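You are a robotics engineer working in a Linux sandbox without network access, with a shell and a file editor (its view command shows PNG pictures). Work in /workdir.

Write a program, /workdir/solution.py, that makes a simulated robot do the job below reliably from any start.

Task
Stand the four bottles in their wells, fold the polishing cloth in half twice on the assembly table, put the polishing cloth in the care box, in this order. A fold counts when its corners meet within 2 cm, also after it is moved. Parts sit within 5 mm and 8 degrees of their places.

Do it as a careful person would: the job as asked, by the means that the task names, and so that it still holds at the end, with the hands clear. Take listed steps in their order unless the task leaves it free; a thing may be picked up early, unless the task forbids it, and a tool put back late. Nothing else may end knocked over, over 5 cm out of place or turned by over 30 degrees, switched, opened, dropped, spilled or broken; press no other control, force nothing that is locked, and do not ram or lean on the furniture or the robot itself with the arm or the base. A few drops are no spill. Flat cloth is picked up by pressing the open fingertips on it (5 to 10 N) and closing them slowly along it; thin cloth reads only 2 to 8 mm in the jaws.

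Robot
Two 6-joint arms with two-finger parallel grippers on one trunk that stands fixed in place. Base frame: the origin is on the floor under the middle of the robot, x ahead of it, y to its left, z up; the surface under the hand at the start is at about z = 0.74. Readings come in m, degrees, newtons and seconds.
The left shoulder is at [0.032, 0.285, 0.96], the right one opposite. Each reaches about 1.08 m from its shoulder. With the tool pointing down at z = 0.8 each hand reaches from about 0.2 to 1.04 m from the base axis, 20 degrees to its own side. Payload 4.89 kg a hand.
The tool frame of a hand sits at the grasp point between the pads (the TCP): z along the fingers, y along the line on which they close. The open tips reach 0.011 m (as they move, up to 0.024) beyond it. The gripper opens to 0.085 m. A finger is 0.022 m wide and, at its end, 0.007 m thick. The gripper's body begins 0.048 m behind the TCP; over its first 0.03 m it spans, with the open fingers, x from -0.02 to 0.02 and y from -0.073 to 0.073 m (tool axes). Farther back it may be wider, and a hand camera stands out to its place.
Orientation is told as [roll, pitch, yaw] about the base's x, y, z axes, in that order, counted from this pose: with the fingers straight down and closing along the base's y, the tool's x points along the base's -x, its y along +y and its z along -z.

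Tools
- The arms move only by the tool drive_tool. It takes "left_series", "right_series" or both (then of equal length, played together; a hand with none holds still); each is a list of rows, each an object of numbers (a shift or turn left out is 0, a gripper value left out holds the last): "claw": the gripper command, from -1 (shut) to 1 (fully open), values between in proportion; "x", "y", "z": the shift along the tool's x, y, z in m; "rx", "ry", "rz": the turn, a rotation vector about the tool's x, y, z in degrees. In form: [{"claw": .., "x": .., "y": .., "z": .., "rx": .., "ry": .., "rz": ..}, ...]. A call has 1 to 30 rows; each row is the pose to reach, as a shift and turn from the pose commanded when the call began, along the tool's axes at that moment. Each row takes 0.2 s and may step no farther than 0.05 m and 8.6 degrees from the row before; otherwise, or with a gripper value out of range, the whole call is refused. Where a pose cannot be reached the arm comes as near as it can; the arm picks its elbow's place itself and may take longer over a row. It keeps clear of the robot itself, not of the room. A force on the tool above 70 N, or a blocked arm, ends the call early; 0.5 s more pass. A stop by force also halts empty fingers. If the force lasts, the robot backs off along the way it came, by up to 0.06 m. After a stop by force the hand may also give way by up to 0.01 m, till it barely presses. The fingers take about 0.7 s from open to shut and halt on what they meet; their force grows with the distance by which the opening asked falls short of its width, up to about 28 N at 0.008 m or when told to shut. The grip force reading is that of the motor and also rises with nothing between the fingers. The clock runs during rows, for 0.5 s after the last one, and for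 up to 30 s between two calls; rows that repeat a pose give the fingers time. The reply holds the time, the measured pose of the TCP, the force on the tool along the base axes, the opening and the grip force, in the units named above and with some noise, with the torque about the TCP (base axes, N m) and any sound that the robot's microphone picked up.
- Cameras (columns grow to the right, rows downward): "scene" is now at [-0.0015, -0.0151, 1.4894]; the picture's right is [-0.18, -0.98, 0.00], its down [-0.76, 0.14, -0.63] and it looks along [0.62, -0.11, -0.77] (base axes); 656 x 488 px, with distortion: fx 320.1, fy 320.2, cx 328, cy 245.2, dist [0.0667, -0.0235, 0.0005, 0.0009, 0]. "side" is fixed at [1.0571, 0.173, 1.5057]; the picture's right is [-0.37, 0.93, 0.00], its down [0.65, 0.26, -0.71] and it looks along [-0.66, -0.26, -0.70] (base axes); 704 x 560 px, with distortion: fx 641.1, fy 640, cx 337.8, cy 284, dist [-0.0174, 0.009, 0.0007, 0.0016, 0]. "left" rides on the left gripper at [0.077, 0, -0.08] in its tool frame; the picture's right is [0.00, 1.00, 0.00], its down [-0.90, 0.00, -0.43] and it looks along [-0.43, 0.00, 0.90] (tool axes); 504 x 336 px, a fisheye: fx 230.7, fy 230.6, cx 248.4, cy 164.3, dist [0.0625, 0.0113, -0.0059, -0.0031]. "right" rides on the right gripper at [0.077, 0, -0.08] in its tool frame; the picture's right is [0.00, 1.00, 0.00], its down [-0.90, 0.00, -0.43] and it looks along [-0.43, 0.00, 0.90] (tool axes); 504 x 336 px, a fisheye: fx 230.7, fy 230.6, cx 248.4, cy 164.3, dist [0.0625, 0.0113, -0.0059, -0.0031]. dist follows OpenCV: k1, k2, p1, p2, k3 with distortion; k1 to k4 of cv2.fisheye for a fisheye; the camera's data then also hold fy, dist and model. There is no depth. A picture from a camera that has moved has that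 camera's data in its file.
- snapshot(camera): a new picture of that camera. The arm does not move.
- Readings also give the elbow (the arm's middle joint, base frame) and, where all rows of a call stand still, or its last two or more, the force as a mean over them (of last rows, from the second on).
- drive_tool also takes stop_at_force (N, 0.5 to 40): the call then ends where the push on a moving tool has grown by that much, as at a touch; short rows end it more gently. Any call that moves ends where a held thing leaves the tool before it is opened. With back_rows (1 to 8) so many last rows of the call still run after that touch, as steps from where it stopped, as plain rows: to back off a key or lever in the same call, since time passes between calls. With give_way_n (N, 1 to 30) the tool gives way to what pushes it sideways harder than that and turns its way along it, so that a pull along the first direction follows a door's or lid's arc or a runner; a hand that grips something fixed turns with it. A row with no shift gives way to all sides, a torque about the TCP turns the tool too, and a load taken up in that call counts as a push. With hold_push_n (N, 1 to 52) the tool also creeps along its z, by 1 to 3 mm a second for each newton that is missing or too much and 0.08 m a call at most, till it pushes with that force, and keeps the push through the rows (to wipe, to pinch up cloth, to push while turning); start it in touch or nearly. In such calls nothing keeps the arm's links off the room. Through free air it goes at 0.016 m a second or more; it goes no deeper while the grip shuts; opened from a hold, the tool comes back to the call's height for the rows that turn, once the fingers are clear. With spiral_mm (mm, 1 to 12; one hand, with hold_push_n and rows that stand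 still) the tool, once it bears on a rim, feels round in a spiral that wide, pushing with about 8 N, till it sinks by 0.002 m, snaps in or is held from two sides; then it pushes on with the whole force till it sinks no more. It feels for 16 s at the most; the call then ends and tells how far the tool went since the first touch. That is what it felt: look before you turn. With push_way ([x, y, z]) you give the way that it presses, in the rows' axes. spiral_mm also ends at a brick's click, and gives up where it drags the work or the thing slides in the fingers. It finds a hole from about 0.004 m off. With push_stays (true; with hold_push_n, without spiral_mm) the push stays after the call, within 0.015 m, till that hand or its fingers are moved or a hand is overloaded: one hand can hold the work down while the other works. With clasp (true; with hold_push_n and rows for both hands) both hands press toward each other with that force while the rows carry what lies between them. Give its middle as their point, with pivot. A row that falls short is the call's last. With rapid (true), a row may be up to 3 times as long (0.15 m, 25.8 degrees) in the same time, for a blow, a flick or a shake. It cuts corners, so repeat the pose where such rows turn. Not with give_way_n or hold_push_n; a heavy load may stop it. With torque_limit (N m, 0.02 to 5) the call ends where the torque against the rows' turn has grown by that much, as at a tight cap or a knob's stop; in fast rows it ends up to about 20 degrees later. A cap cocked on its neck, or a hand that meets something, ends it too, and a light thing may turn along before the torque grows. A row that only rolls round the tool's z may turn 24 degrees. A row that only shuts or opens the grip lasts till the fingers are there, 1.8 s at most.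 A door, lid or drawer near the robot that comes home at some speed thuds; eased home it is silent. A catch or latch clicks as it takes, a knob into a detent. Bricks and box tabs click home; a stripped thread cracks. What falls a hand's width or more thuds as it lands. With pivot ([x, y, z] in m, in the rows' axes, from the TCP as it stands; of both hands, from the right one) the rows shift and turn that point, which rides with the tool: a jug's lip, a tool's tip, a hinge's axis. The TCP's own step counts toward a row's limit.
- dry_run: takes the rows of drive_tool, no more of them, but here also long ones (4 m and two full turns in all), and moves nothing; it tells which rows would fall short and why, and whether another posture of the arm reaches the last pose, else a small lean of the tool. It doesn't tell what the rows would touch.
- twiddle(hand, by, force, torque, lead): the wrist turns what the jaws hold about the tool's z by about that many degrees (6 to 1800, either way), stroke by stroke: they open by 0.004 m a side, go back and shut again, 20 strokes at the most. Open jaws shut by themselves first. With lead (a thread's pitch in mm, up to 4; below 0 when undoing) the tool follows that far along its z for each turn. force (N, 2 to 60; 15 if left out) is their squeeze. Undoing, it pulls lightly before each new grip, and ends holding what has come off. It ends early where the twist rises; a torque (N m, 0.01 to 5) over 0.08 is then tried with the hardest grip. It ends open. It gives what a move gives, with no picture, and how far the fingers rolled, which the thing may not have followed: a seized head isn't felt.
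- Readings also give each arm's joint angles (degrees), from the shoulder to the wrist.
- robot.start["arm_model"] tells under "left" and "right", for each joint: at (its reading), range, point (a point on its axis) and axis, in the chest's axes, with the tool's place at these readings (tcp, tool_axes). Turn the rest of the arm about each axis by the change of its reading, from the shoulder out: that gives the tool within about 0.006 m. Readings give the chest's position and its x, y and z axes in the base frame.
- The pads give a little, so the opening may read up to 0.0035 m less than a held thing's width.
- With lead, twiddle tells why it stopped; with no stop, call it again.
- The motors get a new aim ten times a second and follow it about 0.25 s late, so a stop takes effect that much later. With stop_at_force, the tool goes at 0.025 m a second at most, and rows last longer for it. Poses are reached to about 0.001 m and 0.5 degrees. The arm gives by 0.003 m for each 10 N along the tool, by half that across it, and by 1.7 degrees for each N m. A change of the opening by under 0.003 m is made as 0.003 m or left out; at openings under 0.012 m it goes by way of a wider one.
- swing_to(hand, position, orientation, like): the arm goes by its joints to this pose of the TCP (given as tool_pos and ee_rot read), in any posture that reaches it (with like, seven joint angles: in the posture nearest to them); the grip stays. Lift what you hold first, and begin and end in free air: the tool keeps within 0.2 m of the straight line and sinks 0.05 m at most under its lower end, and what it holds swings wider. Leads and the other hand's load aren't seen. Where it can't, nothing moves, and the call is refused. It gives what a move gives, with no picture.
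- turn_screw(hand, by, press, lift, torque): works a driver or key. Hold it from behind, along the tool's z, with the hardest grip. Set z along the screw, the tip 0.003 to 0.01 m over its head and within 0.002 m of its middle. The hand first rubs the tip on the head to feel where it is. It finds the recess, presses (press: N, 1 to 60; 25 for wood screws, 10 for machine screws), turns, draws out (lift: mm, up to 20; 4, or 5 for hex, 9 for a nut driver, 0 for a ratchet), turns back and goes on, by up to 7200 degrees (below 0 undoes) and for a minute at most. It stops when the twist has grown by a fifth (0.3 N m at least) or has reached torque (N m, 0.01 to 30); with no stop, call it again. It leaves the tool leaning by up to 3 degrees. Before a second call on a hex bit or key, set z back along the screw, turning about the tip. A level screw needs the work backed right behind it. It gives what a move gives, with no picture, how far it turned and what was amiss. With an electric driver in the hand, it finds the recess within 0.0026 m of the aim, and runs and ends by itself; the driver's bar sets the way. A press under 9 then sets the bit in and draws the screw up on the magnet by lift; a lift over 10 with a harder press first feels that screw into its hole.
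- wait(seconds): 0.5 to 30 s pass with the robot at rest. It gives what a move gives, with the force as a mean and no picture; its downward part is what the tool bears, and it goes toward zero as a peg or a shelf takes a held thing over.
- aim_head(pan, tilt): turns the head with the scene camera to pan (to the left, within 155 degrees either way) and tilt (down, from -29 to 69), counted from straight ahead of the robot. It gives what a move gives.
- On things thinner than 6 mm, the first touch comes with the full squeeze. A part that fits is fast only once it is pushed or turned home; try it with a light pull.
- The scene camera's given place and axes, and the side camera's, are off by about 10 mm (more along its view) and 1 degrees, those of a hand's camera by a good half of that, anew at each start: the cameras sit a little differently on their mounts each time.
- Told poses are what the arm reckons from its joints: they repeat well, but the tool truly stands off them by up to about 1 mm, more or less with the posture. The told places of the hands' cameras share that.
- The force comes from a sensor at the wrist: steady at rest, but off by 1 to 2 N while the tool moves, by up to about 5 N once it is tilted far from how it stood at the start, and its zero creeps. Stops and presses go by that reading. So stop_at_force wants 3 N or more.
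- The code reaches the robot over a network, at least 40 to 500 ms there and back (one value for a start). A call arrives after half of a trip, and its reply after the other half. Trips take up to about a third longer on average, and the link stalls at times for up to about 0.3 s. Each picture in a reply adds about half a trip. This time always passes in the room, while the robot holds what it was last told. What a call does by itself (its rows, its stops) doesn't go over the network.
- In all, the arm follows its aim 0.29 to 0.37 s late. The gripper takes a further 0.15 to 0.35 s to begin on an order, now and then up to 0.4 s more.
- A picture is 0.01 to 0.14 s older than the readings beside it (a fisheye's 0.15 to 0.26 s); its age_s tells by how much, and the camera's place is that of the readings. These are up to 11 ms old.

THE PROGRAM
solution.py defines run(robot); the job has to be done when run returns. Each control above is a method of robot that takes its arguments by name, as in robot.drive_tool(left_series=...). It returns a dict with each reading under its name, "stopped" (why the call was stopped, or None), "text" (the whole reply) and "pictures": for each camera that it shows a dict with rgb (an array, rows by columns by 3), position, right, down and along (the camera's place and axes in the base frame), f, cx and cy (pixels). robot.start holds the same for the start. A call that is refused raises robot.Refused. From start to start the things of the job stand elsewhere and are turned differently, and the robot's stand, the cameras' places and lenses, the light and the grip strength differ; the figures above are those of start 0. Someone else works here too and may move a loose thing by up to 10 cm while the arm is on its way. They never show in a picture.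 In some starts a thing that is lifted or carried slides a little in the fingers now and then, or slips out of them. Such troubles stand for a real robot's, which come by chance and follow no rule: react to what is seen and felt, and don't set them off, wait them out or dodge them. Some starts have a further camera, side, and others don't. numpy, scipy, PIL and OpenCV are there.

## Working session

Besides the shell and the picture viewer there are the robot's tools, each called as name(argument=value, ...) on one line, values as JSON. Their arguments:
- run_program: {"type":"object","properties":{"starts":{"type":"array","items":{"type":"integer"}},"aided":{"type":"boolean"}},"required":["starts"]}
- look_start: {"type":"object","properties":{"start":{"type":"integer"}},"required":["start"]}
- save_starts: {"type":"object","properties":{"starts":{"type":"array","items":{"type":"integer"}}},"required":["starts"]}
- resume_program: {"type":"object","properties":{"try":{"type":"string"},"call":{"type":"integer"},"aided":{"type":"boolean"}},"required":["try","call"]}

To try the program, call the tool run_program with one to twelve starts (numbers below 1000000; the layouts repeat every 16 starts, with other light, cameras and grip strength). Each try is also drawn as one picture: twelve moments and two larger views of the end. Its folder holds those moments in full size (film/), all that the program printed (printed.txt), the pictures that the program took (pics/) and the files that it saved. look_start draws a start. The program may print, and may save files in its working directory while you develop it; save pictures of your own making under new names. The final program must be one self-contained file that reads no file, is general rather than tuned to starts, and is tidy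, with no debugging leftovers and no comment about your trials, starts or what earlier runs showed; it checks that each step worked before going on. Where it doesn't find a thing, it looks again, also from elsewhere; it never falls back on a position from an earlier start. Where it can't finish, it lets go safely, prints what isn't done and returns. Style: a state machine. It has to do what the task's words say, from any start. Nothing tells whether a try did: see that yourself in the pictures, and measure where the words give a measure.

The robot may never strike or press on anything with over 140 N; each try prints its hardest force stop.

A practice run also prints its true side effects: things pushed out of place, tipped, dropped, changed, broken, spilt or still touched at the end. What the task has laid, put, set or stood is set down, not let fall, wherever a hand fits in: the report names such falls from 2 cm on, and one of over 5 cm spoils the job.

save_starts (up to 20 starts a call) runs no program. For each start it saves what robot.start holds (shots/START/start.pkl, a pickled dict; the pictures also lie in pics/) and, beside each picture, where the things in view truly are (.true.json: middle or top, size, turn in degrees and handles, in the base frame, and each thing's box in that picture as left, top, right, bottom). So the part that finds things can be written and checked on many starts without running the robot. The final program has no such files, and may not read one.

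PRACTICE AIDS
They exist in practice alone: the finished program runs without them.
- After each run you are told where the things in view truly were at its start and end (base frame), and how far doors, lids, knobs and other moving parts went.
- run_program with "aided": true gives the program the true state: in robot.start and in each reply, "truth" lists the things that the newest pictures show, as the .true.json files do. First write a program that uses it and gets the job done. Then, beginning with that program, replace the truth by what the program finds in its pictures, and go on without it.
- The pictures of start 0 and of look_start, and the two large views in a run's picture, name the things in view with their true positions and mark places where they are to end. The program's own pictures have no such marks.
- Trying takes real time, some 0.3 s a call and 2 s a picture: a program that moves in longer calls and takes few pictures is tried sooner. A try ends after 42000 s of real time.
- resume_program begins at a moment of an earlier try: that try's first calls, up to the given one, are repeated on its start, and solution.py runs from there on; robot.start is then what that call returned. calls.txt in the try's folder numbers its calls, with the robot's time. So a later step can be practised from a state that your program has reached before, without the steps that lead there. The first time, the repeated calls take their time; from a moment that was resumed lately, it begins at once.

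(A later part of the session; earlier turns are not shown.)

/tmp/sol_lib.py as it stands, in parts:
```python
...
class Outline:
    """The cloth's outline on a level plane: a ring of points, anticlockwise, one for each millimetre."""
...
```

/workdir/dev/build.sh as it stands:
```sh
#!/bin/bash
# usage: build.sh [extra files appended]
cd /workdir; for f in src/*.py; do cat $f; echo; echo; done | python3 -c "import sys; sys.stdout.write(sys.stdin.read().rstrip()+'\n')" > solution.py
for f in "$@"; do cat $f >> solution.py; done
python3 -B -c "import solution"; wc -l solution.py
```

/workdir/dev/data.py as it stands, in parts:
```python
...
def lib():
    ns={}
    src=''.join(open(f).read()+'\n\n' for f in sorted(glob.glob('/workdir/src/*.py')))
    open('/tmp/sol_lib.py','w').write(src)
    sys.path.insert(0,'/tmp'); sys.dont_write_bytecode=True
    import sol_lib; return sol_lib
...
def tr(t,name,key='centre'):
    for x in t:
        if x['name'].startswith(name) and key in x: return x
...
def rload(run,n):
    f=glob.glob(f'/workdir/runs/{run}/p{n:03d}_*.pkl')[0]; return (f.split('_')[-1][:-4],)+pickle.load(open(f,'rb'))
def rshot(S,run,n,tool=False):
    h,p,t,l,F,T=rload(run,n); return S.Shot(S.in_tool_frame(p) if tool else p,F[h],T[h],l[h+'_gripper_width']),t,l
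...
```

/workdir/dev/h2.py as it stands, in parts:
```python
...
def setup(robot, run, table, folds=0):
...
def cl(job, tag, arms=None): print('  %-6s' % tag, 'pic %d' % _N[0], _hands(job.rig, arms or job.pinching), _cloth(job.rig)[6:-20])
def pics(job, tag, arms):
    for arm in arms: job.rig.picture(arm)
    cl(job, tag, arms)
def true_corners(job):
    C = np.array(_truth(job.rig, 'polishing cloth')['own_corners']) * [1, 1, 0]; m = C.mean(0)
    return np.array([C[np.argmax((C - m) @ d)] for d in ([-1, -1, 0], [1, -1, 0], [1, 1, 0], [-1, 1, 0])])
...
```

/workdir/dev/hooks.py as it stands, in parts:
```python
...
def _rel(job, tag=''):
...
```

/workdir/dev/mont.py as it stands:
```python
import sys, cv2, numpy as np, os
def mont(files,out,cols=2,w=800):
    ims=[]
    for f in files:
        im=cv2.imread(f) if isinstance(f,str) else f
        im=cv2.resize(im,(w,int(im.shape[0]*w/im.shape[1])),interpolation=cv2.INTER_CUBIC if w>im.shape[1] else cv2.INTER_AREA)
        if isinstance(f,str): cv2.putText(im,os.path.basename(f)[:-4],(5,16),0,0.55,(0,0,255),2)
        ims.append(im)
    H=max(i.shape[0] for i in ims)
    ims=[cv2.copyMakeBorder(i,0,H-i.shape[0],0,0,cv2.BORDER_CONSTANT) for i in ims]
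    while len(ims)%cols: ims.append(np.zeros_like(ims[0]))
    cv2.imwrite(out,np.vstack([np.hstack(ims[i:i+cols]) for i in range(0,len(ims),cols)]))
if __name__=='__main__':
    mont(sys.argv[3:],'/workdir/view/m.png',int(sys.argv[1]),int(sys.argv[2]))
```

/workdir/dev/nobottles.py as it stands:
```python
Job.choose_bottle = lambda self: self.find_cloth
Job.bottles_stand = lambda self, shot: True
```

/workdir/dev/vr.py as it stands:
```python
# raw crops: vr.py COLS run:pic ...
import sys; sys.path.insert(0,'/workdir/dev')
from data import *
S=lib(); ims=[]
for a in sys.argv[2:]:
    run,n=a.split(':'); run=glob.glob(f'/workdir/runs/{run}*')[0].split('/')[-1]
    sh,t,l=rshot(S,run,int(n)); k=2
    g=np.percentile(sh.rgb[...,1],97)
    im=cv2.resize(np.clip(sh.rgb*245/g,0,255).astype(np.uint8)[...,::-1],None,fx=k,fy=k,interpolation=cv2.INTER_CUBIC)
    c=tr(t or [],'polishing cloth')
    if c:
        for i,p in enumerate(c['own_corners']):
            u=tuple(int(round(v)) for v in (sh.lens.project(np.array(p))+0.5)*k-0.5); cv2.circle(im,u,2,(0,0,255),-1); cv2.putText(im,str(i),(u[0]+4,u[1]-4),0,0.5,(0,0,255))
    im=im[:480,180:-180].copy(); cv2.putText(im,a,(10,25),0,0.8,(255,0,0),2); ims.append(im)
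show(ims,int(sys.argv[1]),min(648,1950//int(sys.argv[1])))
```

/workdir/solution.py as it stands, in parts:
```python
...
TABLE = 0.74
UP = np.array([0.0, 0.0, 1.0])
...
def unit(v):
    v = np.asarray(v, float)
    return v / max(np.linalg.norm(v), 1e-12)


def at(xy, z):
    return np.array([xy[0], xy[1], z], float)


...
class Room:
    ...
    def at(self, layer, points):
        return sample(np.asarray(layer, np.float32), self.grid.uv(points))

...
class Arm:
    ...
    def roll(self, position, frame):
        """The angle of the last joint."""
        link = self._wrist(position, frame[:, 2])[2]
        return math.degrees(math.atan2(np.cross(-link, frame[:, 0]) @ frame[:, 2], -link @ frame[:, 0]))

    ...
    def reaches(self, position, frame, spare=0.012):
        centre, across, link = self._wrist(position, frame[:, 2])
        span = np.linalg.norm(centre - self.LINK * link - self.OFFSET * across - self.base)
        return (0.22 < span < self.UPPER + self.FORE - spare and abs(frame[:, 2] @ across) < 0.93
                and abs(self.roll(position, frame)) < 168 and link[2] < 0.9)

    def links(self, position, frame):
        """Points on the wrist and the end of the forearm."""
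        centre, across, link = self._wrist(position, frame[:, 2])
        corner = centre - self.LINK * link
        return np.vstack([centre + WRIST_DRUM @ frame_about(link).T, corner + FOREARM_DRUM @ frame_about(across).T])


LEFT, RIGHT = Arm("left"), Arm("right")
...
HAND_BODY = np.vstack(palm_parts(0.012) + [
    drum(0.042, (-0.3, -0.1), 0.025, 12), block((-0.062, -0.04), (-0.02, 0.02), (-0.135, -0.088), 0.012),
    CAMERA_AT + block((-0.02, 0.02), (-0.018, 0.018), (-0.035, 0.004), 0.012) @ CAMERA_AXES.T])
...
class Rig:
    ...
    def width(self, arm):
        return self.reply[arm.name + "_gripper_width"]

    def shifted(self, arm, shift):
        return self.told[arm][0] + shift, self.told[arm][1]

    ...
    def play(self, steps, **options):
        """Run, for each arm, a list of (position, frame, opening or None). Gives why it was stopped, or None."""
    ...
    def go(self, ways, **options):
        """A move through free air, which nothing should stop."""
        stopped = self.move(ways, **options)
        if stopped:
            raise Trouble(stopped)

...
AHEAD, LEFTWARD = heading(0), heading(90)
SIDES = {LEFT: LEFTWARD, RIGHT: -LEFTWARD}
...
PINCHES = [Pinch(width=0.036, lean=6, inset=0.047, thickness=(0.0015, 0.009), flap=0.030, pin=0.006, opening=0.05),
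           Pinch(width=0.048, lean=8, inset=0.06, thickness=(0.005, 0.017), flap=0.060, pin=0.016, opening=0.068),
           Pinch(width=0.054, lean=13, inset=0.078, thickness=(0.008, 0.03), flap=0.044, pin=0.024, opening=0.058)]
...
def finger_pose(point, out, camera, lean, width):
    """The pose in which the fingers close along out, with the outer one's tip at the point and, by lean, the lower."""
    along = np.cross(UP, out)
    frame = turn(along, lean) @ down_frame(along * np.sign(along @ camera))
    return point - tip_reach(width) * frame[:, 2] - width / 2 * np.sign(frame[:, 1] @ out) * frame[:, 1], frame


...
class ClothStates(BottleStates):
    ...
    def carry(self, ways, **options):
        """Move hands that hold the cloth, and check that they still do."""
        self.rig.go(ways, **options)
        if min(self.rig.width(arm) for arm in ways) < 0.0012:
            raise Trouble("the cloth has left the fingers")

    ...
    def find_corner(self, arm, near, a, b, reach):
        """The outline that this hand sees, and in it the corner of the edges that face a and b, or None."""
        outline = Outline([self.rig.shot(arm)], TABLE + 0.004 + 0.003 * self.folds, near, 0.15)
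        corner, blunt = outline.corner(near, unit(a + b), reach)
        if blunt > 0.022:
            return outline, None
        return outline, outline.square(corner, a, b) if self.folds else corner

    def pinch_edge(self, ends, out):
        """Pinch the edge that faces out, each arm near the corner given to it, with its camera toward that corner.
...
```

```bash
cd /workdir; sed -n 60,135p dev/e3.py | cut -c1-220; for r in runs/01[6-9]* runs/02[01]*; do echo "## $r"; cut -c1-190 $r/printed.txt | head -16; done
```

```text
    self.glide({LEFT: PARK[LEFT]})
    near_right, _, _, near_left = self.corners
    right = unit(near_right - near_left); ahead = np.cross(UP, right)
    _rel(self, 'before')
    assert self.pinch_edge({RIGHT: (near_right, right)}, -ahead)
    cl(self, 'pinch'); start = rig.told[RIGHT][0]; w = rig.width(RIGHT)
    rig.go({RIGHT: [(at(start + x * ahead, TABLE + z), down_frame(right)) for x, z in ((0.02, 0.09), (0.07, 0.16), (0.07, 0.3))]}); cl(self, 'hang')
    side, toward = -box.axes[:, 1], box.axes[:, 0]
    base = box.floor + (pinch.inset - CLOTH / 4) * box.axes[:, 1]
    path = [pinpose(base + x * toward + z * UP, toward, side, lean, w) for x, z, lean in P['path']]
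    rig.go({RIGHT: path[:2]}); cl(self, 'over')
    rig.go({RIGHT: path[2:]}, step=0.025); cl(self, 'down')
    x, z, _ = P['path'][-1]
    rig.picture(RIGHT)
    pin_release(self, {RIGHT: (base + x * toward + z * UP, side)}, toward, P)
    _rel(self, 'stow'); rig.picture(RIGHT)
    self.cloth_at = box.floor * [1, 1, 0]
Job.stow_cloth = stow
F3 = dict(path=[(0.07, 0.26, 0), (0.07, 0.14, 0), (0.055, 0.103, 0), (0.01, 0.065, 4), (-0.025, 0.037, 8), (-0.034, 0.020, 10)], lean=10, open=0.068, steps=9)
def run(robot):
    job = setup(robot, FOLDS); job.fold_is_true = lambda f: True
    for k in range(FOLDS, len(PAR)):
        job.inspect_cloth(); cl(job, 'start'); (job.first_fold, job.second_fold, job.stow_cloth)[k]()
def stow2(self):
    rig, box, pinch = self.rig, self.room.box, PINCHES[2]; P = PAR[2]
    vars(pinch).update(P.get('pinch', {}))
    self.glide({LEFT: PARK[LEFT]})
    near_right, _, far_left, near_left = self.corners
    ahead = unit(far_left - near_left); left = np.cross(UP, ahead)
    _rel(self, 'before')
    assert self.pinch_edge({RIGHT: (near_left, -ahead)}, left)
    cl(self, 'pinch'); start = rig.told[RIGHT][0]; w = rig.width(RIGHT)
    rig.go({RIGHT: [(at(start - x * left, TABLE + z), down_frame(-ahead)) for x, z in ((0.02, 0.09), (0.07, 0.16), (0.07, 0.27))]}); cl(self, 'hang'); rig.picture(RIGHT)
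    side, toward = -box.axes[:, 0], -box.axes[:, 1]
    base = box.floor + (CLOTH / 4 - pinch.inset) * side
    for part in P['path']:
        rig.go({RIGHT: [pinpose(base - x * toward + z * UP, toward, side, lean, w) for x, z, lean in part]}, step=0.03); cl(self, 'path')
    x, z, _ = P['path'][-1][-1]
    rig.picture(RIGHT)
    pin_release(self, {RIGHT: (base - x * toward + z * UP, side)}, toward, P)
    _rel(self, 'stow'); rig.picture(RIGHT)
    self.cloth_at = box.floor * [1, 1, 0]
Job.stow_cloth = stow2
F4 = dict(pinch=dict(inset=0.075, width=0.054), path=[[(-0.085, 0.24, 0), (-0.085, 0.155, 0)], [(-0.06, 0.118, 0), (-0.02, 0.075, 0)], [(0.02, 0.042, 4), (0.033, 0.024, 8)]], lean=8, open=0.068, steps=9)
F5 = dict(F4, path=[[(-0.135, 0.24, 0), (-0.135, 0.15, 0)], [(-0.08, 0.125, 0), (-0.02, 0.085, 0)], [(0.02, 0.05, 4), (0.033, 0.024, 8)]])
def stow3(self):
    rig, box, pinch = self.rig, self.room.box, PINCHES[2]; P = PAR[2]
    vars(pinch).update(P.get('pinch', {}))
    self.glide({LEFT: PARK[LEFT]})
    i, j = P['edge']; corner = self.corners[i]; side = unit(corner - self.corners[j]); out = np.cross(UP, side)
    out *= np.sign(out @ (corner - self.corners.mean(0)))
    _rel(self, 'before')
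    assert self.pinch_edge({RIGHT: (corner, side)}, out)
    cl(self, 'pinch'); start = rig.told[RIGHT][0]; w = rig.width(RIGHT)
    rig.go({RIGHT: [(at(start - x * out, TABLE + z), down_frame(side)) for x, z in ((0.02, 0.09), (0.07, 0.16), (0.07, 0.27))]}); cl(self, 'hang'); rig.picture(RIGHT)
    rot = turn(UP, wrap(box.yaw + P['faces'] - bearing(out))); side, toward = rot @ side, -rot @ out
    base = box.floor + (CLOTH / 4 - pinch.inset) * side
    for part in P['path']:
        rig.go({RIGHT: [pinpose(base - x * toward + z * UP, toward, side, lean, w) for x, z, lean in part]}, step=0.03); cl(self, 'path')
    x, z, _ = P['path'][-1][-1]
    rig.picture(RIGHT)
    pin_release(self, {RIGHT: (base - x * toward + z * UP, side)}, toward, P)
    c = np.array(_truth(rig, 'polishing cloth')['own_corners']) * 1000 @ rot
    print('  == in old axes', *['c%d-c0 %s' % (a, (c[a] - c[0]).round()) for a in (1, 2, 3)])
    _rel(self, 'stow'); rig.picture(RIGHT)
    self.cloth_at = box.floor * [1, 1, 0]
Job.stow_cloth = stow3
F6 = dict(F4, edge=(1, 2), faces=-90, pinch=dict(inset=0.06, width=0.054, thickness=(0,1)))
F7 = dict(F4, edge=(3, 2), faces=90, pinch=dict(inset=0.042, width=0.054))
def stow4(self):
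    rig, box, pinch = self.rig, self.room.box, PINCHES[2]; P = PAR[2]
    if 'edge' in P: return stow3(self)
    vars(pinch).update(P.get('pinch', {}))
    self.glide({LEFT: PARK[LEFT]})
    corner = self.corners[2]; out = unit(corner - self.corners[0]); side = np.cross(UP, out)
    _rel(self, 'before')
## runs/016_start0
  flat    (448 -60 3) (443 263 3) (756 272 3) (756 -44 3) open 0.99 top 0.748
  pinch  l(750 229 26)w3.2 r(750 2 26)w4.4 (458 -56 3) (454 265 3) (755 274 17) (761 -30 17) open 0.95 top 0.766
  apex   l(613 218 140)w2.9 r(616 -6 140)w4.4 (454 -56 3) (455 265 3) (623 262 130) (618 -41 129) open 0.59 top 0.876
  lowers [array([457., 266.]), array([455., -56.])]
  down   l(556 216 122)w2.9 r(554 -12 123)w4.4 (454 -56 3) (455 265 3) (566 258 108) (547 -45 113) open 0.51 top 0.859
  down   l(523 214 68)w2.9 r(521 -14 69)w4.4 (454 -56 3) (454 265 3) (522 258 57) (511 -47 64) open 0.48 top 0.808
  down   l(505 213 36)w2.9 r(503 -15 37)w4.4 (452 -56 3) (454 265 3) (492 257 38) (506 -48 22) open 0.48 top 0.778
  rel    l(502 213 41)w17.7 r(500 -16 41)w18.4 (453 -56 3) (454 265 3) (481 258 41) (498 -52 29) open 0.48 top 0.781
  rel    l(466 213 66)w17.7 r(464 -16 66)w18.4 (451 -56 3) (454 265 3) (442 258 7) (431 -51 11) open 0.53 top 0.764
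  rel    l(467 212 146)w17.7 r(465 -16 147)w18.4 (451 -56 3) (454 265 3) (442 258 7) (431 -51 11) open 0.53 top 0.764
## runs/017_start0
QUEUE e2a.q 10:50:04
  flat    (448 -60 3) (443 263 3) (756 272 3) (756 -44 3) open 0.99 top 0.748
  pinch  l(750 229 26)w3.2 r(750 2 26)w4.4 (457 -55 3) (455 266 3) (752 274 19) (759 -32 15) open 0.95 top 0.766
  apex   l(614 218 139)w2.9 r(615 -6 140)w4.4 (453 -55 3) (455 265 3) (623 263 130) (616 -41 128) open 0.59 top 0.875
  lowers [array([456., 267.]), array([455., -55.])]
  down   l(534 217 121)w2.9 r(534 -11 123)w4.4 (453 -55 3) (455 265 3) (526 261 111) (543 -46 114) open 0.50 top 0.859
  down   l(489 214 68)w2.9 r(488 -14 69)w4.4 (453 -55 3) (455 265 3) (488 260 61) (500 -49 63) open 0.48 top 0.809
  down   l(470 214 37)w2.9 r(469 -15 38)w4.4 (453 -55 3) (455 265 3) (460 252 23) (478 -50 26) open 0.48 top 0.776
  rel    l(470 213 39)w15.6 r(469 -16 40)w16.3 (453 -55 3) (455 265 3) (454 248 23) (482 -50 34) open 0.48 top 0.774
  rel    l(435 213 64)w15.6 r(434 -16 64)w16.3 (445 -56 3) (456 266 3) (445 255 14) (449 -51 56) open 0.50 top 0.797
  rel    l(435 213 143)w15.6 r(434 -16 144)w16.3 (435 -61 3) (455 260 3) (423 230 3) (448 -48 139) open 0.46 top 0.879
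END 10:54:44
## runs/018_start0
QUEUE e2b.q 10:56:23
  flat    (448 -60 3) (443 263 3) (756 272 3) (756 -44 3) open 0.99 top 0.748
  pinch  l(750 229 26)w3.2 r(750 2 26)w4.4 (458 -56 3) (454 265 3) (755 274 17) (761 -33 14) open 0.95 top 0.765
  apex   l(609 218 140)w2.9 r(611 -6 140)w4.4 (455 -56 3) (454 264 3) (619 262 130) (613 -43 127) open 0.59 top 0.873
  lowers [array([456., 266.]), array([456., -56.])]
  down   l(528 216 121)w2.9 r(527 -12 123)w4.4 (455 -56 3) (454 264 3) (520 260 111) (539 -48 115) open 0.49 top 0.859
  down   l(480 213 67)w2.9 r(479 -15 68)w4.4 (455 -56 3) (454 264 3) (480 259 59) (498 -50 67) open 0.48 top 0.807
  down   l(460 212 32)w2.9 r(459 -16 34)w4.4 (454 -56 3) (455 263 3) (456 253 24) (479 -50 36) open 0.48 top 0.776
  rel    l(460 212 36)w19.6 r(459 -17 37)w20.3 (454 -56 3) (456 265 3) (447 251 22) (489 -49 31) open 0.49 top 0.773
  rel    l(430 213 48)w19.6 r(429 -17 49)w20.3 (454 -56 3) (456 265 3) (438 251 13) (448 -54 15) open 0.52 top 0.762
  rel    l(429 212 128)w19.6 r(429 -17 129)w20.3 (454 -56 3) (456 265 3) (438 251 13) (448 -54 15) open 0.52 top 0.762
END 11:00:18
## runs/019_start0
QUEUE e3a.q 11:03:09
  start   (448 -60 3) (443 263 3) (756 272 3) (756 -44 3) open 0.99 top 0.748
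  pinch  l(750 229 26)w3.2 r(750 2 26)w4.4 (457 -56 3) (455 265 3) (752 275 18) (757 -34 12) open 0.95 top 0.765
  apex   l(615 218 140)w2.9 r(618 -6 140)w4.4 (453 -55 3) (455 265 3) (626 263 130) (613 -42 127) open 0.59 top 0.877
  lowers [array([456., 267.]), array([455., -55.])]
  down   l(502 214 59)w2.9 r(500 -15 60)w4.4 (453 -55 3) (455 265 3) (494 260 51) (490 -49 46) open 0.51 top 0.796
  down   l(493 213 33)w2.9 r(490 -15 34)w4.4 (448 -53 3) (450 261 3) (478 253 35) (481 -49 22) open 0.49 top 0.775
    F [ 1.7 -1.2  1.5]    F [0.8 1.8 1.7]
  open   l(469 213 34)w49.6 r(468 -16 35)w50.0 (449 -56 3) (448 261 3) (448 254 9) (478 -48 29) open 0.51 top 0.773
  up      (449 -56 3) (448 261 3) (448 254 9) (453 -55 14) open 0.51 top 0.761
  == fold c3-c0 [ 4.  1. 11.] c2-c1 [ 0. -7.  6.] max 7
END 11:06:12
## runs/020_start0
QUEUE e3b.q 11:07:07
  start   (448 -60 3) (443 263 3) (756 272 3) (756 -44 3) open 0.99 top 0.748
  pinch  l(750 253 26)w4.4 r(750 -21 27)w4.0 (456 -52 3) (458 269 3) (748 264 11) (748 -42 5) open 0.96 top 0.754
  apex   l(615 241 139)w4.0 r(618 -30 140)w4.0 (456 -52 3) (458 269 3) (613 252 124) (616 -50 119) open 0.59 top 0.867
  lowers [array([459., 271.]), array([457., -52.])]
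  down   l(505 241 59)w4.0 r(503 -35 60)w4.0 (456 -52 3) (458 269 3) (502 252 44) (500 -56 38) open 0.51 top 0.790
  down   l(495 240 33)w4.0 r(494 -35 34)w4.0 (458 -52 3) (457 265 3) (492 251 18) (491 -56 16) open 0.50 top 0.766
    F [0.2 0.2 0.9]    F [0.1 1.6 2.6]
  open   l(472 240 34)w50.3 r(470 -36 35)w50.0 (458 -55 3) (458 265 3) (471 253 33) (472 -48 15) open 0.51 top 0.773
  up      (458 -55 3) (458 265 3) (454 258 7) (470 -49 15) open 0.51 top 0.760
  == fold c3-c0 [12.  6. 12.] c2-c1 [-4. -7.  4.] max 13
END 11:10:32
## runs/021_start0
QUEUE e3c.q 11:11:25
  start   (448 -60 3) (443 263 3) (756 272 3) (756 -44 3) open 0.99 top 0.748
  pinch  l(754 253 29)w4.4 r(754 -21 29)w4.4 (462 -68 3) (444 252 3) (751 272 6) (752 -40 1) open 0.98 top 0.756
  apex   l(613 241 140)w2.9 r(616 -29 140)w3.6 (454 -68 3) (449 252 3) (610 260 118) (614 -48 112) open 0.58 top 0.865
  lowers [array([450., 255.]), array([456., -69.])]
  down   l(489 224 58)w2.9 r(494 -50 60)w3.6 (450 -69 3) (451 252 3) (486 244 36) (492 -69 32) open 0.44 top 0.786
  down   l(481 223 37)w2.9 r(485 -51 36)w3.6 (448 -69 3) (451 252 3) (477 243 16) (481 -70 9) open 0.44 top 0.767
    F [ 2.8 -0.4 13.6]    F [0.1 1.9 8.5]
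  open   l(459 224 34)w43.1 r(465 -52 35)w43.1 (443 -67 3) (449 253 3) (472 239 36) (480 -66 13) open 0.44 top 0.776
  up      (444 -67 3) (449 252 3) (453 238 40) (489 -72 12) open 0.45 top 0.780
  == fold c3-c0 [45. -5.  9.] c2-c1 [  4. -14.  37.] max 45
END 11:14:48
```

```bash
cd /workdir; cat > dev/k.py <<'E'


# ======== trailing-lean fold
K = dict(rise=[(0.06, 0.038, 0), (0.25, 0.093, -10), (0.5, 0.117, -20)], sink=[(0.75, 0.096, -32), (0.86, 0.066, -40), (0.95, 0.034, -45)],
         flap=0.034, z=0.014, lean=-45, opening=0.045, back=[(0.045, 0.006), (0.06, 0.05)], aside=(0.011, 0.004), show=False, step=0.012)
def kfold(job, K):
    rig, pinch = job.rig, PINCHES[0]
    nr, fr, fl, nl = job.corners
    left = unit(fl + nl - fr - nr); toward = np.cross(left, UP)
    hands = {LEFT: (fl, nl, left), RIGHT: (fr, nr, -left)}
    assert job.pinch_edge({a: (u, s) for a, (u, _, s) in hands.items()}, toward)
    starts = {a: rig.told[a][0] for a in hands}; lowers = {a: l for a, (_, l, _) in hands.items()}
    pin = lambda a: at(lowers[a] + K['flap'] * toward - pinch.inset * hands[a][2] + K['aside'][a is RIGHT] * left, TABLE + K['z'])
    arc = lambda marks: {a: [finger_pose(at(starts[a] + s * (pin(a) - starts[a]), TABLE + z), -toward, hands[a][2], -lean, rig.width(a)) for s, z, lean in marks] for a in hands}
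    job.carry(arc(K['rise']), pause=1)
    for a, (_, l, s) in hands.items(): lowers[a] = job.find_corner(a, l, -toward, s, 0.045)[1]
    print('   lowers', [(l[:2] * 1000).round() for l in lowers.values()])
    job.carry(arc(K['sink'] + [(1, K['z'], K['lean'])]), step=K['step'])
    pics(job, 'down', list(hands))
    steps = {}
    for a in hands:
        widths = [rig.width(a), *np.linspace(0.013, K['opening'], 6)]
        steps[a] = [(*finger_pose(pin(a), -toward, hands[a][2], -K['lean'], w), asked) for w, asked in zip(widths + widths[-1:], widths[1:] + 2 * widths[-1:])]
    rig.play(steps); cl(job, 'open', list(hands))
    if K['show']: pics(job, 'open', list(hands))
    job.pinching = []
    rig.go({a: [rig.shifted(a, -x * toward + z * UP) for x, z in K['back']] for a in hands}, step=0.02)
    pics(job, 'away', list(hands)); _rel(job, 'fold1')
def kprog(robot, run, table, **k):
    job = setup(robot, run, table); job.corners = true_corners(job); kfold(job, dict(K, **k))
E
cat > dev/queue/k1.q <<'E'
def PROG(robot): kprog(robot, '054_start37', (0.66, -0.29))
E
dev/build.sh dev/hooks.py dev/nobottles.py dev/h2.py dev/k.py
python3 -B - <<'E'
import sys; sys.path.insert(0,'/workdir')
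from solution import *
for x0,y0 in((0.363,-0.06),(0.5,0.14),(0.33,-0.1)):
  for lean in (-30,-45,-55):
    for arm,s in SIDES.items():
        p=finger_pose(np.array([x0+0.034,y0+0.113*s[1],0.754]),-AHEAD,s,-lean,0.004)
        print(x0,lean,arm.name,arm.reaches(*p),round(arm.roll(*p)),p[1][:,2].round(2),arm.links(*p).min(0).round(2),arm.links(*p).max(0).round(2), (p[0]+HAND_BODY@p[1].T)[:,2].min().round(3))
E
```

```text
2316 solution.py
0.363 -30 left True 51 [ 0.5   0.   -0.87] [ 0.13 -0.02  0.89] [0.36 0.29 1.05] 0.809
0.363 -30 right False -66 [ 0.5   0.   -0.87] [ 0.12 -0.4   0.88] [ 0.34 -0.11  1.05] 0.809
0.363 -45 left True 51 [ 0.71  0.   -0.71] [ 0.09 -0.02  0.82] [0.33 0.28 1.01] 0.791
0.363 -45 right False -66 [ 0.71  0.   -0.71] [ 0.08 -0.4   0.81] [ 0.29 -0.11  1.02] 0.791
0.363 -55 left True 53 [ 0.82  0.   -0.57] [ 0.07 -0.02  0.78] [0.31 0.27 0.98] 0.777
0.363 -55 right False -67 [ 0.82  0.   -0.57] [ 0.06 -0.39  0.77] [ 0.28 -0.11  0.98] 0.777
0.5 -30 left True 84 [ 0.5   0.   -0.87] [0.25 0.2  0.87] [0.48 0.46 1.05] 0.809
0.5 -30 right True -54 [ 0.5   0.   -0.87] [ 0.26 -0.21  0.88] [0.49 0.1  1.05] 0.809
0.5 -45 left True 85 [ 0.71  0.   -0.71] [0.21 0.2  0.81] [0.42 0.46 1.02] 0.791
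0.5 -45 right True -56 [ 0.71  0.   -0.71] [ 0.22 -0.2   0.82] [0.45 0.1  1.02] 0.791
0.5 -55 left True 85 [ 0.82  0.   -0.57] [0.19 0.2  0.76] [0.39 0.46 0.98] 0.777
0.5 -55 right True -59 [ 0.82  0.   -0.57] [ 0.2  -0.19  0.77] [0.44 0.1  0.98] 0.777
0.33 -30 left True 44 [ 0.5   0.   -0.87] [ 0.11 -0.06  0.89] [0.35 0.24 1.05] 0.809
0.33 -30 right False -71 [ 0.5   0.   -0.87] [ 0.08 -0.44  0.87] [ 0.31 -0.15  1.05] 0.809
0.33 -45 left True 43 [ 0.71  0.   -0.71] [ 0.06 -0.06  0.83] [0.31 0.23 1.01] 0.791
0.33 -45 right False -69 [ 0.71  0.   -0.71] [ 0.05 -0.44  0.81] [ 0.25 -0.15  1.02] 0.791
0.33 -55 left True 45 [ 0.82  0.   -0.57] [ 0.05 -0.06  0.78] [0.3  0.22 0.98] 0.777
0.33 -55 right False -70 [ 0.82  0.   -0.57] [ 0.03 -0.43  0.76] [ 0.24 -0.15  0.98] 0.777
```

resume_program(try="054_start37", call=103, aided=true)

```text
start 37: the program ran to its end; ended at 202 s after 18 calls; force stops 0; side effects: none; picture: runs/058_start37/film.png
truly, at the start (base frame, m): sealer bottle middle [0.434, -0.258, 0.806], turned 2.0 degrees; cleaner bottle middle [0.578, -0.313, 0.814], turned 144.0 degrees; polish bottle middle [0.372, -0.281, 0.799], turned -151.0 degrees; filler bottle middle [0.444, -0.324, 0.793], turned 63.0 degrees; polishing cloth middle [0.466, -0.031, 0.765], its own corners [[0.543, 0.027, 0.744], [0.476, -0.054, 0.742], [0.394, 0.066, 0.744], [0.55, -0.104, 0.751]], 20% lying open; assembly table top [0.66, -0.29, 0.74], turned -90.0 degrees; care box top [0.434, -0.485, 0.756], turned -90.0 degrees; care box middle [0.47, -0.485, 0.774], turned -90.0 degrees; care kit board middle [0.47, -0.43, 0.746], turned -90.0 degrees
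truly, at the end (base frame, m): sealer bottle middle [0.586, -0.403, 0.81], turned 32.0 degrees; cleaner bottle middle [0.586, -0.462, 0.818], turned 163.0 degrees; polish bottle middle [0.587, -0.521, 0.803], turned -151.0 degrees; filler bottle middle [0.587, -0.571, 0.797], turned 93.0 degrees; polishing cloth middle [0.452, -0.047, 0.746], its own corners [[0.373, -0.217, 0.743], [0.37, 0.104, 0.743], [0.378, 0.11, 0.749], [0.386, -0.201, 0.756]], 53% lying open; assembly table top [0.66, -0.29, 0.74], turned -90.0 degrees; care box top [0.434, -0.485, 0.756], turned -90.0 degrees; care kit board middle [0.47, -0.43, 0.746], turned -90.0 degrees; care box middle [0.47, -0.485, 0.774], turned -90.0 degrees; tile kit board middle [0.48, -0.19, 0.429], turned -90.0 degrees
QUEUE k1.q 21:05:43
      play {} l(666 63 36)F(-0.2 -0.1 0.1)w36.5 r(669 -163 38)F(-0.5 -0.4 -0.1)w36.0 
      play {} l(667 63 25)F(-0.3 0.8 9.4)w37.1 r(669 -163 25)F(-1.0 -1.3 6.7)w36.5 
      play {} l(667 63 25)F(0.0 -0.2 6.9)w36.8 r(669 -163 25)F(-0.9 -1.3 7.4)w36.5 
      play {} l(667 63 27)F(-2.8 -0.4 7.8)w4.0 r(668 -163 27)F(-3.6 0.2 9.9)w3.2 
    pinch call 8 pic 2 l(667 63 27)F(-2.8 -0.4 7.8)w4.0 r(668 -163 27)F(-3.6 0.2 9.9)w3.2 CLOTH (371 -216 3) (375 104 3) (676 104 13) (678 -196 12) open 0.96 top 0.761
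    carry call 9 pic 2 l(524 64 140)F(0.4 0.2 0.3)w4.0 r(526 -167 140)F(0.0 0.8 -0.6)w2.9 CLOTH (371 -216 3) (374 104 3) (534 109 121) (534 -205 127) open 0.58 top 0.877
   lowers [array([375., 104.]), array([ 373., -215.])]
    carry call 12 pic 4 l(392 68 33)F(0.5 0.3 1.2)w4.0 r(392 -166 32)F(0.2 1.7 -0.4)w2.4 CLOTH (377 -218 3) (374 104 3) (412 112 24) (404 -201 27) open 0.52 top 0.770
  down   pic 6 l(392 68 33)F(0.5 0.3 1.2)w4.0 r(392 -166 32)F(0.2 1.7 -0.4)w2.4 (377 -218 3) (374 104 3) (412 112 23) (404 -201 27)
  open   pic 6 l(408 69 45)F(0.0 1.1 0.3)w44.8 r(408 -165 45)F(-0.4 0.8 -0.9)w45.1 (373 -217 3) (371 103 3) (385 109 28) (400 -200 36)
  away   pic 8 l(349 68 95)F(0.4 0.9 0.4)w44.8 r(348 -165 95)F(-0.2 0.9 -1.1)w45.1 (373 -217 3) (370 104 3) (378 110 9) (386 -201 16)
  == fold1 c2-c1 [8. 6. 6.] c3-c0 [13. 16. 13.] max 21 CLOTH (373 -217 3) (370 104 3) (378 110 9) (386 -201 16) open 0.53 top 0.758
END 21:08:39
```

```bash
cd /workdir; python3 dev/vr.py 4 058:3 058:4 058:5 058:6 058:7 058:8 058:1 058:2
```

```text
(no output)
```

View /workdir/view/m.png

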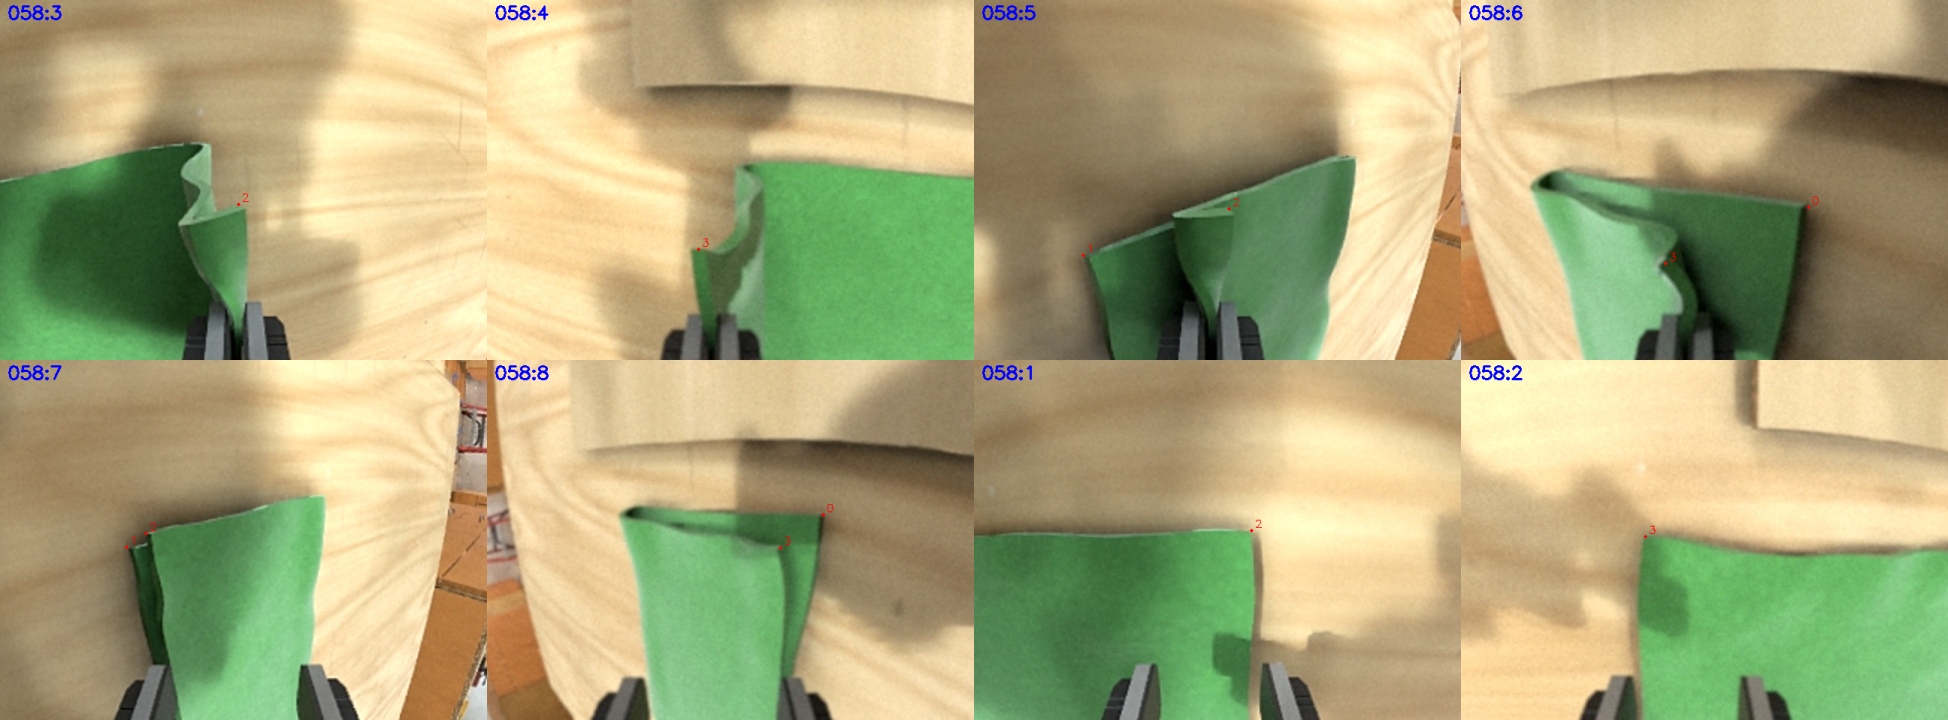

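```bash
cd /workdir; cat > /tmp/crease.py <<'E'
import sys,re; sys.path.insert(0,'/workdir/dev')
from data import *
for f in sorted(glob.glob('/workdir/runs/0[3-5]*/printed.txt')):
    for l in open(f):
        if l.startswith('    seen') and 'CLOTH' in l and 'None' not in l:
            a,b=l.split('CLOTH'); s=np.array(re.findall(r'\((-?\d+) (-?\d+)\)',a),float); c=np.array(re.findall(r'\((-?\d+) (-?\d+) (-?\d+)\)',b),float)
            d=np.linalg.norm(s-np.roll(s,-1,0),axis=1)
            if d[1]>280 and d[0]<200:
                left=(s[2]-s[1])/d[1]; ah=np.array([left[1],-left[0]]); out=[]
                for near,far in((s[3],s[2]),(s[0],s[1])):
                    p=c[np.linalg.norm(c[:,:2]-near,axis=1)<70]; p=p[np.argsort(p[:,2])]
                    if len(p)==2: out.append('D %.0f dx %.0f  2D-dx %.0f'%((far-p[0,:2])@ah,(p[1]-p[0])[:2]@ah,2*(far-p[0,:2])@ah-(p[1]-p[0])[:2]@ah))
                print(f.split('/')[3],out)
E
python3 /tmp/crease.py
cat > /tmp/c2.py <<'E'
import sys; sys.path.insert(0,'/workdir/dev')
from data import *
S=lib()
for a in sys.argv[1:]:
    run,n=a.split(':'); run=glob.glob(f'/workdir/runs/{run}*')[0].split('/')[-1]
    h=rload(run,int(n))[0]; sh,t,l=rshot(S,run,int(n)); C=np.array(tr(t,'polishing cloth')['own_corners'])
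    low=C[np.argsort(C[:,2])[:2]]; side=np.array([0,1. if h=='left' else -1,0]); lo=low[np.argmax(low@side)]; lo2=low[np.argmin(low@side)]
    sd=S.unit((lo-lo2)*[1,1,0]); ah=np.cross(sd,S.UP); ah*=np.sign(ah[0])
    O=S.Outline([sh],0.75,S.at(lo+0.08*ah,0),0.19); r=O.ring[O.seen]; A=(r-lo)@ah; s=(r-lo)@sd
    out=[]
    for s0 in(-0.01,-0.02,-0.03,-0.04,-0.06,-0.08):
        m=(abs(s-s0)<0.004)&(A>0.12); out.append(A[m].max()*1000 if m.any() else np.nan)
    print(a,h[0],'crease',np.round(out),'cam',((sh.lens.place-lo)@np.array([ah,sd,S.UP]).T*1000).round())
E
python3 /tmp/c2.py 058:5 058:7 058:6 058:8 055:11 055:17 055:12 055:18
```

```text
037_start0 ['D 162 dx 5  2D-dx 318', 'D 160 dx 5  2D-dx 315']
038_start0 ['D 163 dx 4  2D-dx 321', 'D 161 dx 3  2D-dx 319']
039_start0 ['D 162 dx 6  2D-dx 318', 'D 162 dx 3  2D-dx 321']
040_start0 ['D 161 dx -1  2D-dx 322', 'D 159 dx 1  2D-dx 316']
051_start33 ['D 164 dx 9  2D-dx 319', 'D 155 dx -5  2D-dx 315']
054_start34 ['D 154 dx -8  2D-dx 316', 'D 152 dx -9  2D-dx 313']
054_start37 ['D 147 dx -18  2D-dx 312', 'D 145 dx -25  2D-dx 315']
058:5 l crease [166. 165. 164. 164. 157. 149.] cam [-33.  42.  84.]
058:7 l crease [165. 165. 164. 164. 159. 155.] cam [-72.  43. 147.]
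058:6 r crease [147. 177. 186. 183. 168. 152.] cam [-37.  27.  75.]
058:8 r crease [150. 173. 173. 171. 162. 157.] cam [-77.  27. 138.]
055:11 l crease [163. 163. 161. 159. 159. 159.] cam [ 47.  38. 104.]
055:17 l crease [ nan  nan 161. 161. 161. 160.] cam [ 25.  38. 104.]
055:12 r crease [148.  nan 160. 160. 157. 155.] cam [38. 24. 98.]
055:18 r crease [124.  nan  nan  nan 161. 160.] cam [15. 24. 98.]
```

```bash
cd /workdir; cat > dev/queue/k2a.q <<'E'
def PROG(robot): vars(PINCHES[0]).update(width=0.028, lean=8); kprog(robot, '054_start37', (0.66, -0.29), flap=0.021, opening=0.03, back=[(0.035, 0.006), (0.06, 0.05)])
E
cat > dev/queue/k2b.q <<'E'
def PROG(robot): vars(PINCHES[0]).update(width=0.028, lean=8, inset=0.032); kprog(robot, '054_start37', (0.66, -0.29), flap=0.021, opening=0.03, back=[(0.035, 0.006), (0.06, 0.05)])
E
cat > dev/queue/k2c.q <<'E'
def PROG(robot): vars(PINCHES[0]).update(width=0.047, lean=5); kprog(robot, '054_start37', (0.66, -0.29), flap=0.04, opening=0.05, back=[(0.055, 0.006), (0.07, 0.05)])
E
```

```text
(no output)
```

resume_program(try="054_start37", call=103, aided=true)

```text
start 37: the program ran to its end; ended at 201 s after 17 calls; force stops 0; side effects: none; picture: runs/059_start37/film.png
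truly, at the start (base frame, m): sealer bottle middle [0.434, -0.258, 0.806], turned 2.0 degrees; cleaner bottle middle [0.578, -0.313, 0.814], turned 144.0 degrees; polish bottle middle [0.372, -0.281, 0.799], turned -151.0 degrees; filler bottle middle [0.444, -0.324, 0.793], turned 63.0 degrees; polishing cloth middle [0.466, -0.031, 0.765], its own corners [[0.543, 0.027, 0.744], [0.476, -0.054, 0.742], [0.394, 0.066, 0.744], [0.55, -0.104, 0.751]], 20% lying open; assembly table top [0.66, -0.29, 0.74], turned -90.0 degrees; care box top [0.434, -0.485, 0.756], turned -90.0 degrees; care box middle [0.47, -0.485, 0.774], turned -90.0 degrees; care kit board middle [0.47, -0.43, 0.746], turned -90.0 degrees
truly, at the end (base frame, m): sealer bottle middle [0.586, -0.403, 0.81], turned 32.0 degrees; cleaner bottle middle [0.586, -0.462, 0.818], turned 163.0 degrees; polish bottle middle [0.587, -0.521, 0.803], turned -151.0 degrees; filler bottle middle [0.587, -0.571, 0.797], turned 93.0 degrees; polishing cloth middle [0.447, -0.045, 0.746], its own corners [[0.361, -0.212, 0.743], [0.374, 0.107, 0.743], [0.38, 0.111, 0.748], [0.376, -0.197, 0.755]], 52% lying open; assembly table top [0.66, -0.29, 0.74], turned -90.0 degrees; care box top [0.434, -0.485, 0.756], turned -90.0 degrees; care kit board middle [0.47, -0.43, 0.746], turned -90.0 degrees; care box middle [0.47, -0.485, 0.774], turned -90.0 degrees; tile kit board middle [0.48, -0.19, 0.429], turned -90.0 degrees
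QUEUE k2a.q 21:10:43
      play {} l(671 63 37)F(-0.3 -0.5 0.2)w27.5 r(673 -163 39)F(-0.6 -0.6 -0.2)w28.0 
      play {} l(672 63 26)F(0.2 0.8 8.2)w28.0 r(674 -163 26)F(-0.7 -1.3 5.7)w28.5 
      play {} l(671 63 28)F(-2.1 -0.5 12.5)w4.0 r(672 -163 30)F(-3.7 -1.5 13.0)w2.9 
    pinch call 7 pic 2 l(671 63 28)F(-2.1 -0.5 12.5)w4.0 r(672 -163 30)F(-3.7 -1.5 13.0)w2.9 CLOTH (362 -211 3) (380 107 3) (656 98 18) (661 -205 3) open 0.95 top 0.760
    carry call 8 pic 2 l(520 64 140)F(0.0 -2.1 0.4)w3.2 r(521 -166 141)F(-0.1 3.1 -0.8)w2.4 CLOTH (362 -211 3) (380 107 3) (533 107 119) (527 -212 115) open 0.58 top 0.866
   lowers [array([381., 107.]), array([ 364., -210.])]
    carry call 11 pic 4 l(385 71 32)F(0.6 -3.0 0.9)w3.2 r(370 -160 32)F(0.7 5.3 -0.6)w2.4 CLOTH (362 -212 3) (376 108 3) (396 113 13) (387 -203 19) open 0.51 top 0.771
  down   pic 6 l(385 71 32)F(0.6 -3.0 0.9)w3.2 r(370 -160 32)F(0.7 5.3 -0.6)w2.4 (362 -212 3) (376 108 3) (396 113 12) (385 -204 17)
  open   pic 6 l(395 72 41)F(0.3 1.3 0.2)w30.4 r(380 -161 41)F(-0.5 1.2 -1.2)w29.6 (361 -212 3) (374 107 3) (392 108 15) (384 -196 29)
  away   pic 8 l(335 72 91)F(0.9 1.1 0.2)w30.4 r(319 -161 91)F(0.0 1.1 -1.1)w29.6 (361 -212 3) (374 107 3) (380 111 8) (376 -197 15)
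  == fold1 c2-c1 [6. 4. 5.] c3-c0 [15. 15. 12.] max 21 CLOTH (361 -212 3) (374 107 3) (380 111 8) (376 -197 15) open 0.52 top 0.759
END 21:14:27
```

resume_program(try="054_start37", call=103, aided=true)

```text
start 37: the program crashed; ended at 200 s after 15 calls; force stops 0; side effects: none; picture: runs/060_start37/film.png
truly, at the start (base frame, m): sealer bottle middle [0.434, -0.258, 0.806], turned 2.0 degrees; cleaner bottle middle [0.578, -0.313, 0.814], turned 144.0 degrees; polish bottle middle [0.372, -0.281, 0.799], turned -151.0 degrees; filler bottle middle [0.444, -0.324, 0.793], turned 63.0 degrees; polishing cloth middle [0.466, -0.031, 0.765], its own corners [[0.543, 0.027, 0.744], [0.476, -0.054, 0.742], [0.394, 0.066, 0.744], [0.55, -0.104, 0.751]], 20% lying open; assembly table top [0.66, -0.29, 0.74], turned -90.0 degrees; care box top [0.434, -0.485, 0.756], turned -90.0 degrees; care box middle [0.47, -0.485, 0.774], turned -90.0 degrees; care kit board middle [0.47, -0.43, 0.746], turned -90.0 degrees
truly, at the end (base frame, m): sealer bottle middle [0.586, -0.403, 0.81], turned 32.0 degrees; cleaner bottle middle [0.586, -0.462, 0.818], turned 163.0 degrees; polish bottle middle [0.587, -0.521, 0.803], turned -151.0 degrees; filler bottle middle [0.587, -0.571, 0.797], turned 93.0 degrees; polishing cloth middle [0.446, -0.049, 0.746], its own corners [[0.359, -0.217, 0.743], [0.366, 0.103, 0.743], [0.376, 0.11, 0.748], [0.38, -0.209, 0.75]], 53% lying open; assembly table top [0.66, -0.29, 0.74], turned -90.0 degrees; care box top [0.434, -0.485, 0.756], turned -90.0 degrees; care kit board middle [0.47, -0.43, 0.746], turned -90.0 degrees; care box middle [0.47, -0.485, 0.774], turned -90.0 degrees; tile kit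 board middle [0.48, -0.19, 0.429], turned -90.0 degrees
QUEUE k2b.q 21:15:25
      play {} l(671 78 37)F(-0.1 -0.1 0.3)w27.5 r(672 -178 39)F(-0.1 -0.6 -0.1)w28.0 
      play {} l(672 78 25)F(-0.3 1.1 8.4)w28.0 r(672 -178 26)F(-0.8 -1.4 7.3)w28.5 
      play {} l(672 78 26)F(-0.8 -0.4 6.9)w2.4 r(673 -178 29)F(-0.6 -1.1 11.4)w4.0 
    pinch call 7 pic 2 l(672 78 26)F(-0.8 -0.4 6.9)w2.4 r(673 -178 29)F(-0.6 -1.1 11.4)w4.0 CLOTH (361 -217 3) (367 102 3) (670 102 13) (663 -207 5) open 0.99 top 0.755
    carry call 8 pic 2 l(519 79 140)F(-0.1 0.2 0.1)w2.4 r(522 -182 140)F(-0.3 0.7 -0.5)w2.4 CLOTH (361 -217 3) (367 102 3) (524 103 128) (528 -212 118) open 0.62 top 0.869
   lowers [array([368., 103.]), array([ 363., -216.])]
    carry call 11 pic 4 l(372 82 32)F(0.8 -0.4 0.7)w2.4 r(369 -181 32)F(0.6 2.1 -0.4)w2.4 CLOTH (360 -217 3) (366 102 3) (380 107 24) (386 -211 17) open 0.53 top 0.765
  down   pic 6 l(372 82 32)F(0.8 -0.4 0.7)w2.4 r(369 -181 32)F(0.6 2.1 -0.4)w2.4 (360 -217 3) (366 102 3) (380 107 24) (386 -211 17)
  open   pic 6 l(382 82 41)F(0.0 1.0 0.4)w30.1 r(379 -182 41)F(-0.3 1.1 -0.9)w30.1 (359 -217 3) (366 102 3) (380 109 24) (385 -208 25)
      play {} l(322 83 91)F(0.8 1.4 0.1)w30.1 r(328 -181 74)F(-0.1 1.0 -1.1)w30.1 the right hand fell short
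Traceback (most recent call last):
  File "solution.py", line 2284, in run
    _claim(); PROG(robot); print('END', time.strftime('%H:%M:%S'))
              ~~~~^^^^^^^
  File "<string>", line 1, in PROG
  File "solution.py", line 2316, in kprog
    job = setup(robot, run, table); job.corners = true_corners(job); kfold(job, dict(K, **k))
                                                                     ~~~~~^^^^^^^^^^^^^^^^^^^
  File "solution.py", line 2313, in kfold
    rig.go({a: [rig.shifted(a, -x * toward + z * UP) for x, z in K['back']] for a in hands}, step=0.02)
    ~~~~~~^^^^^^^^^^^^^^^^^^^^^^^^^^^^^^^^^^^^^^^^^^^^^^^^^^^^^^^^^^^^^^^^^^^^^^^^^^^^^^^^^^^^^^^^^^^^^
  File "solution.py", line 1150, in go
    raise Trouble(stopped)
<run_path>.Trouble: the right hand fell short
```

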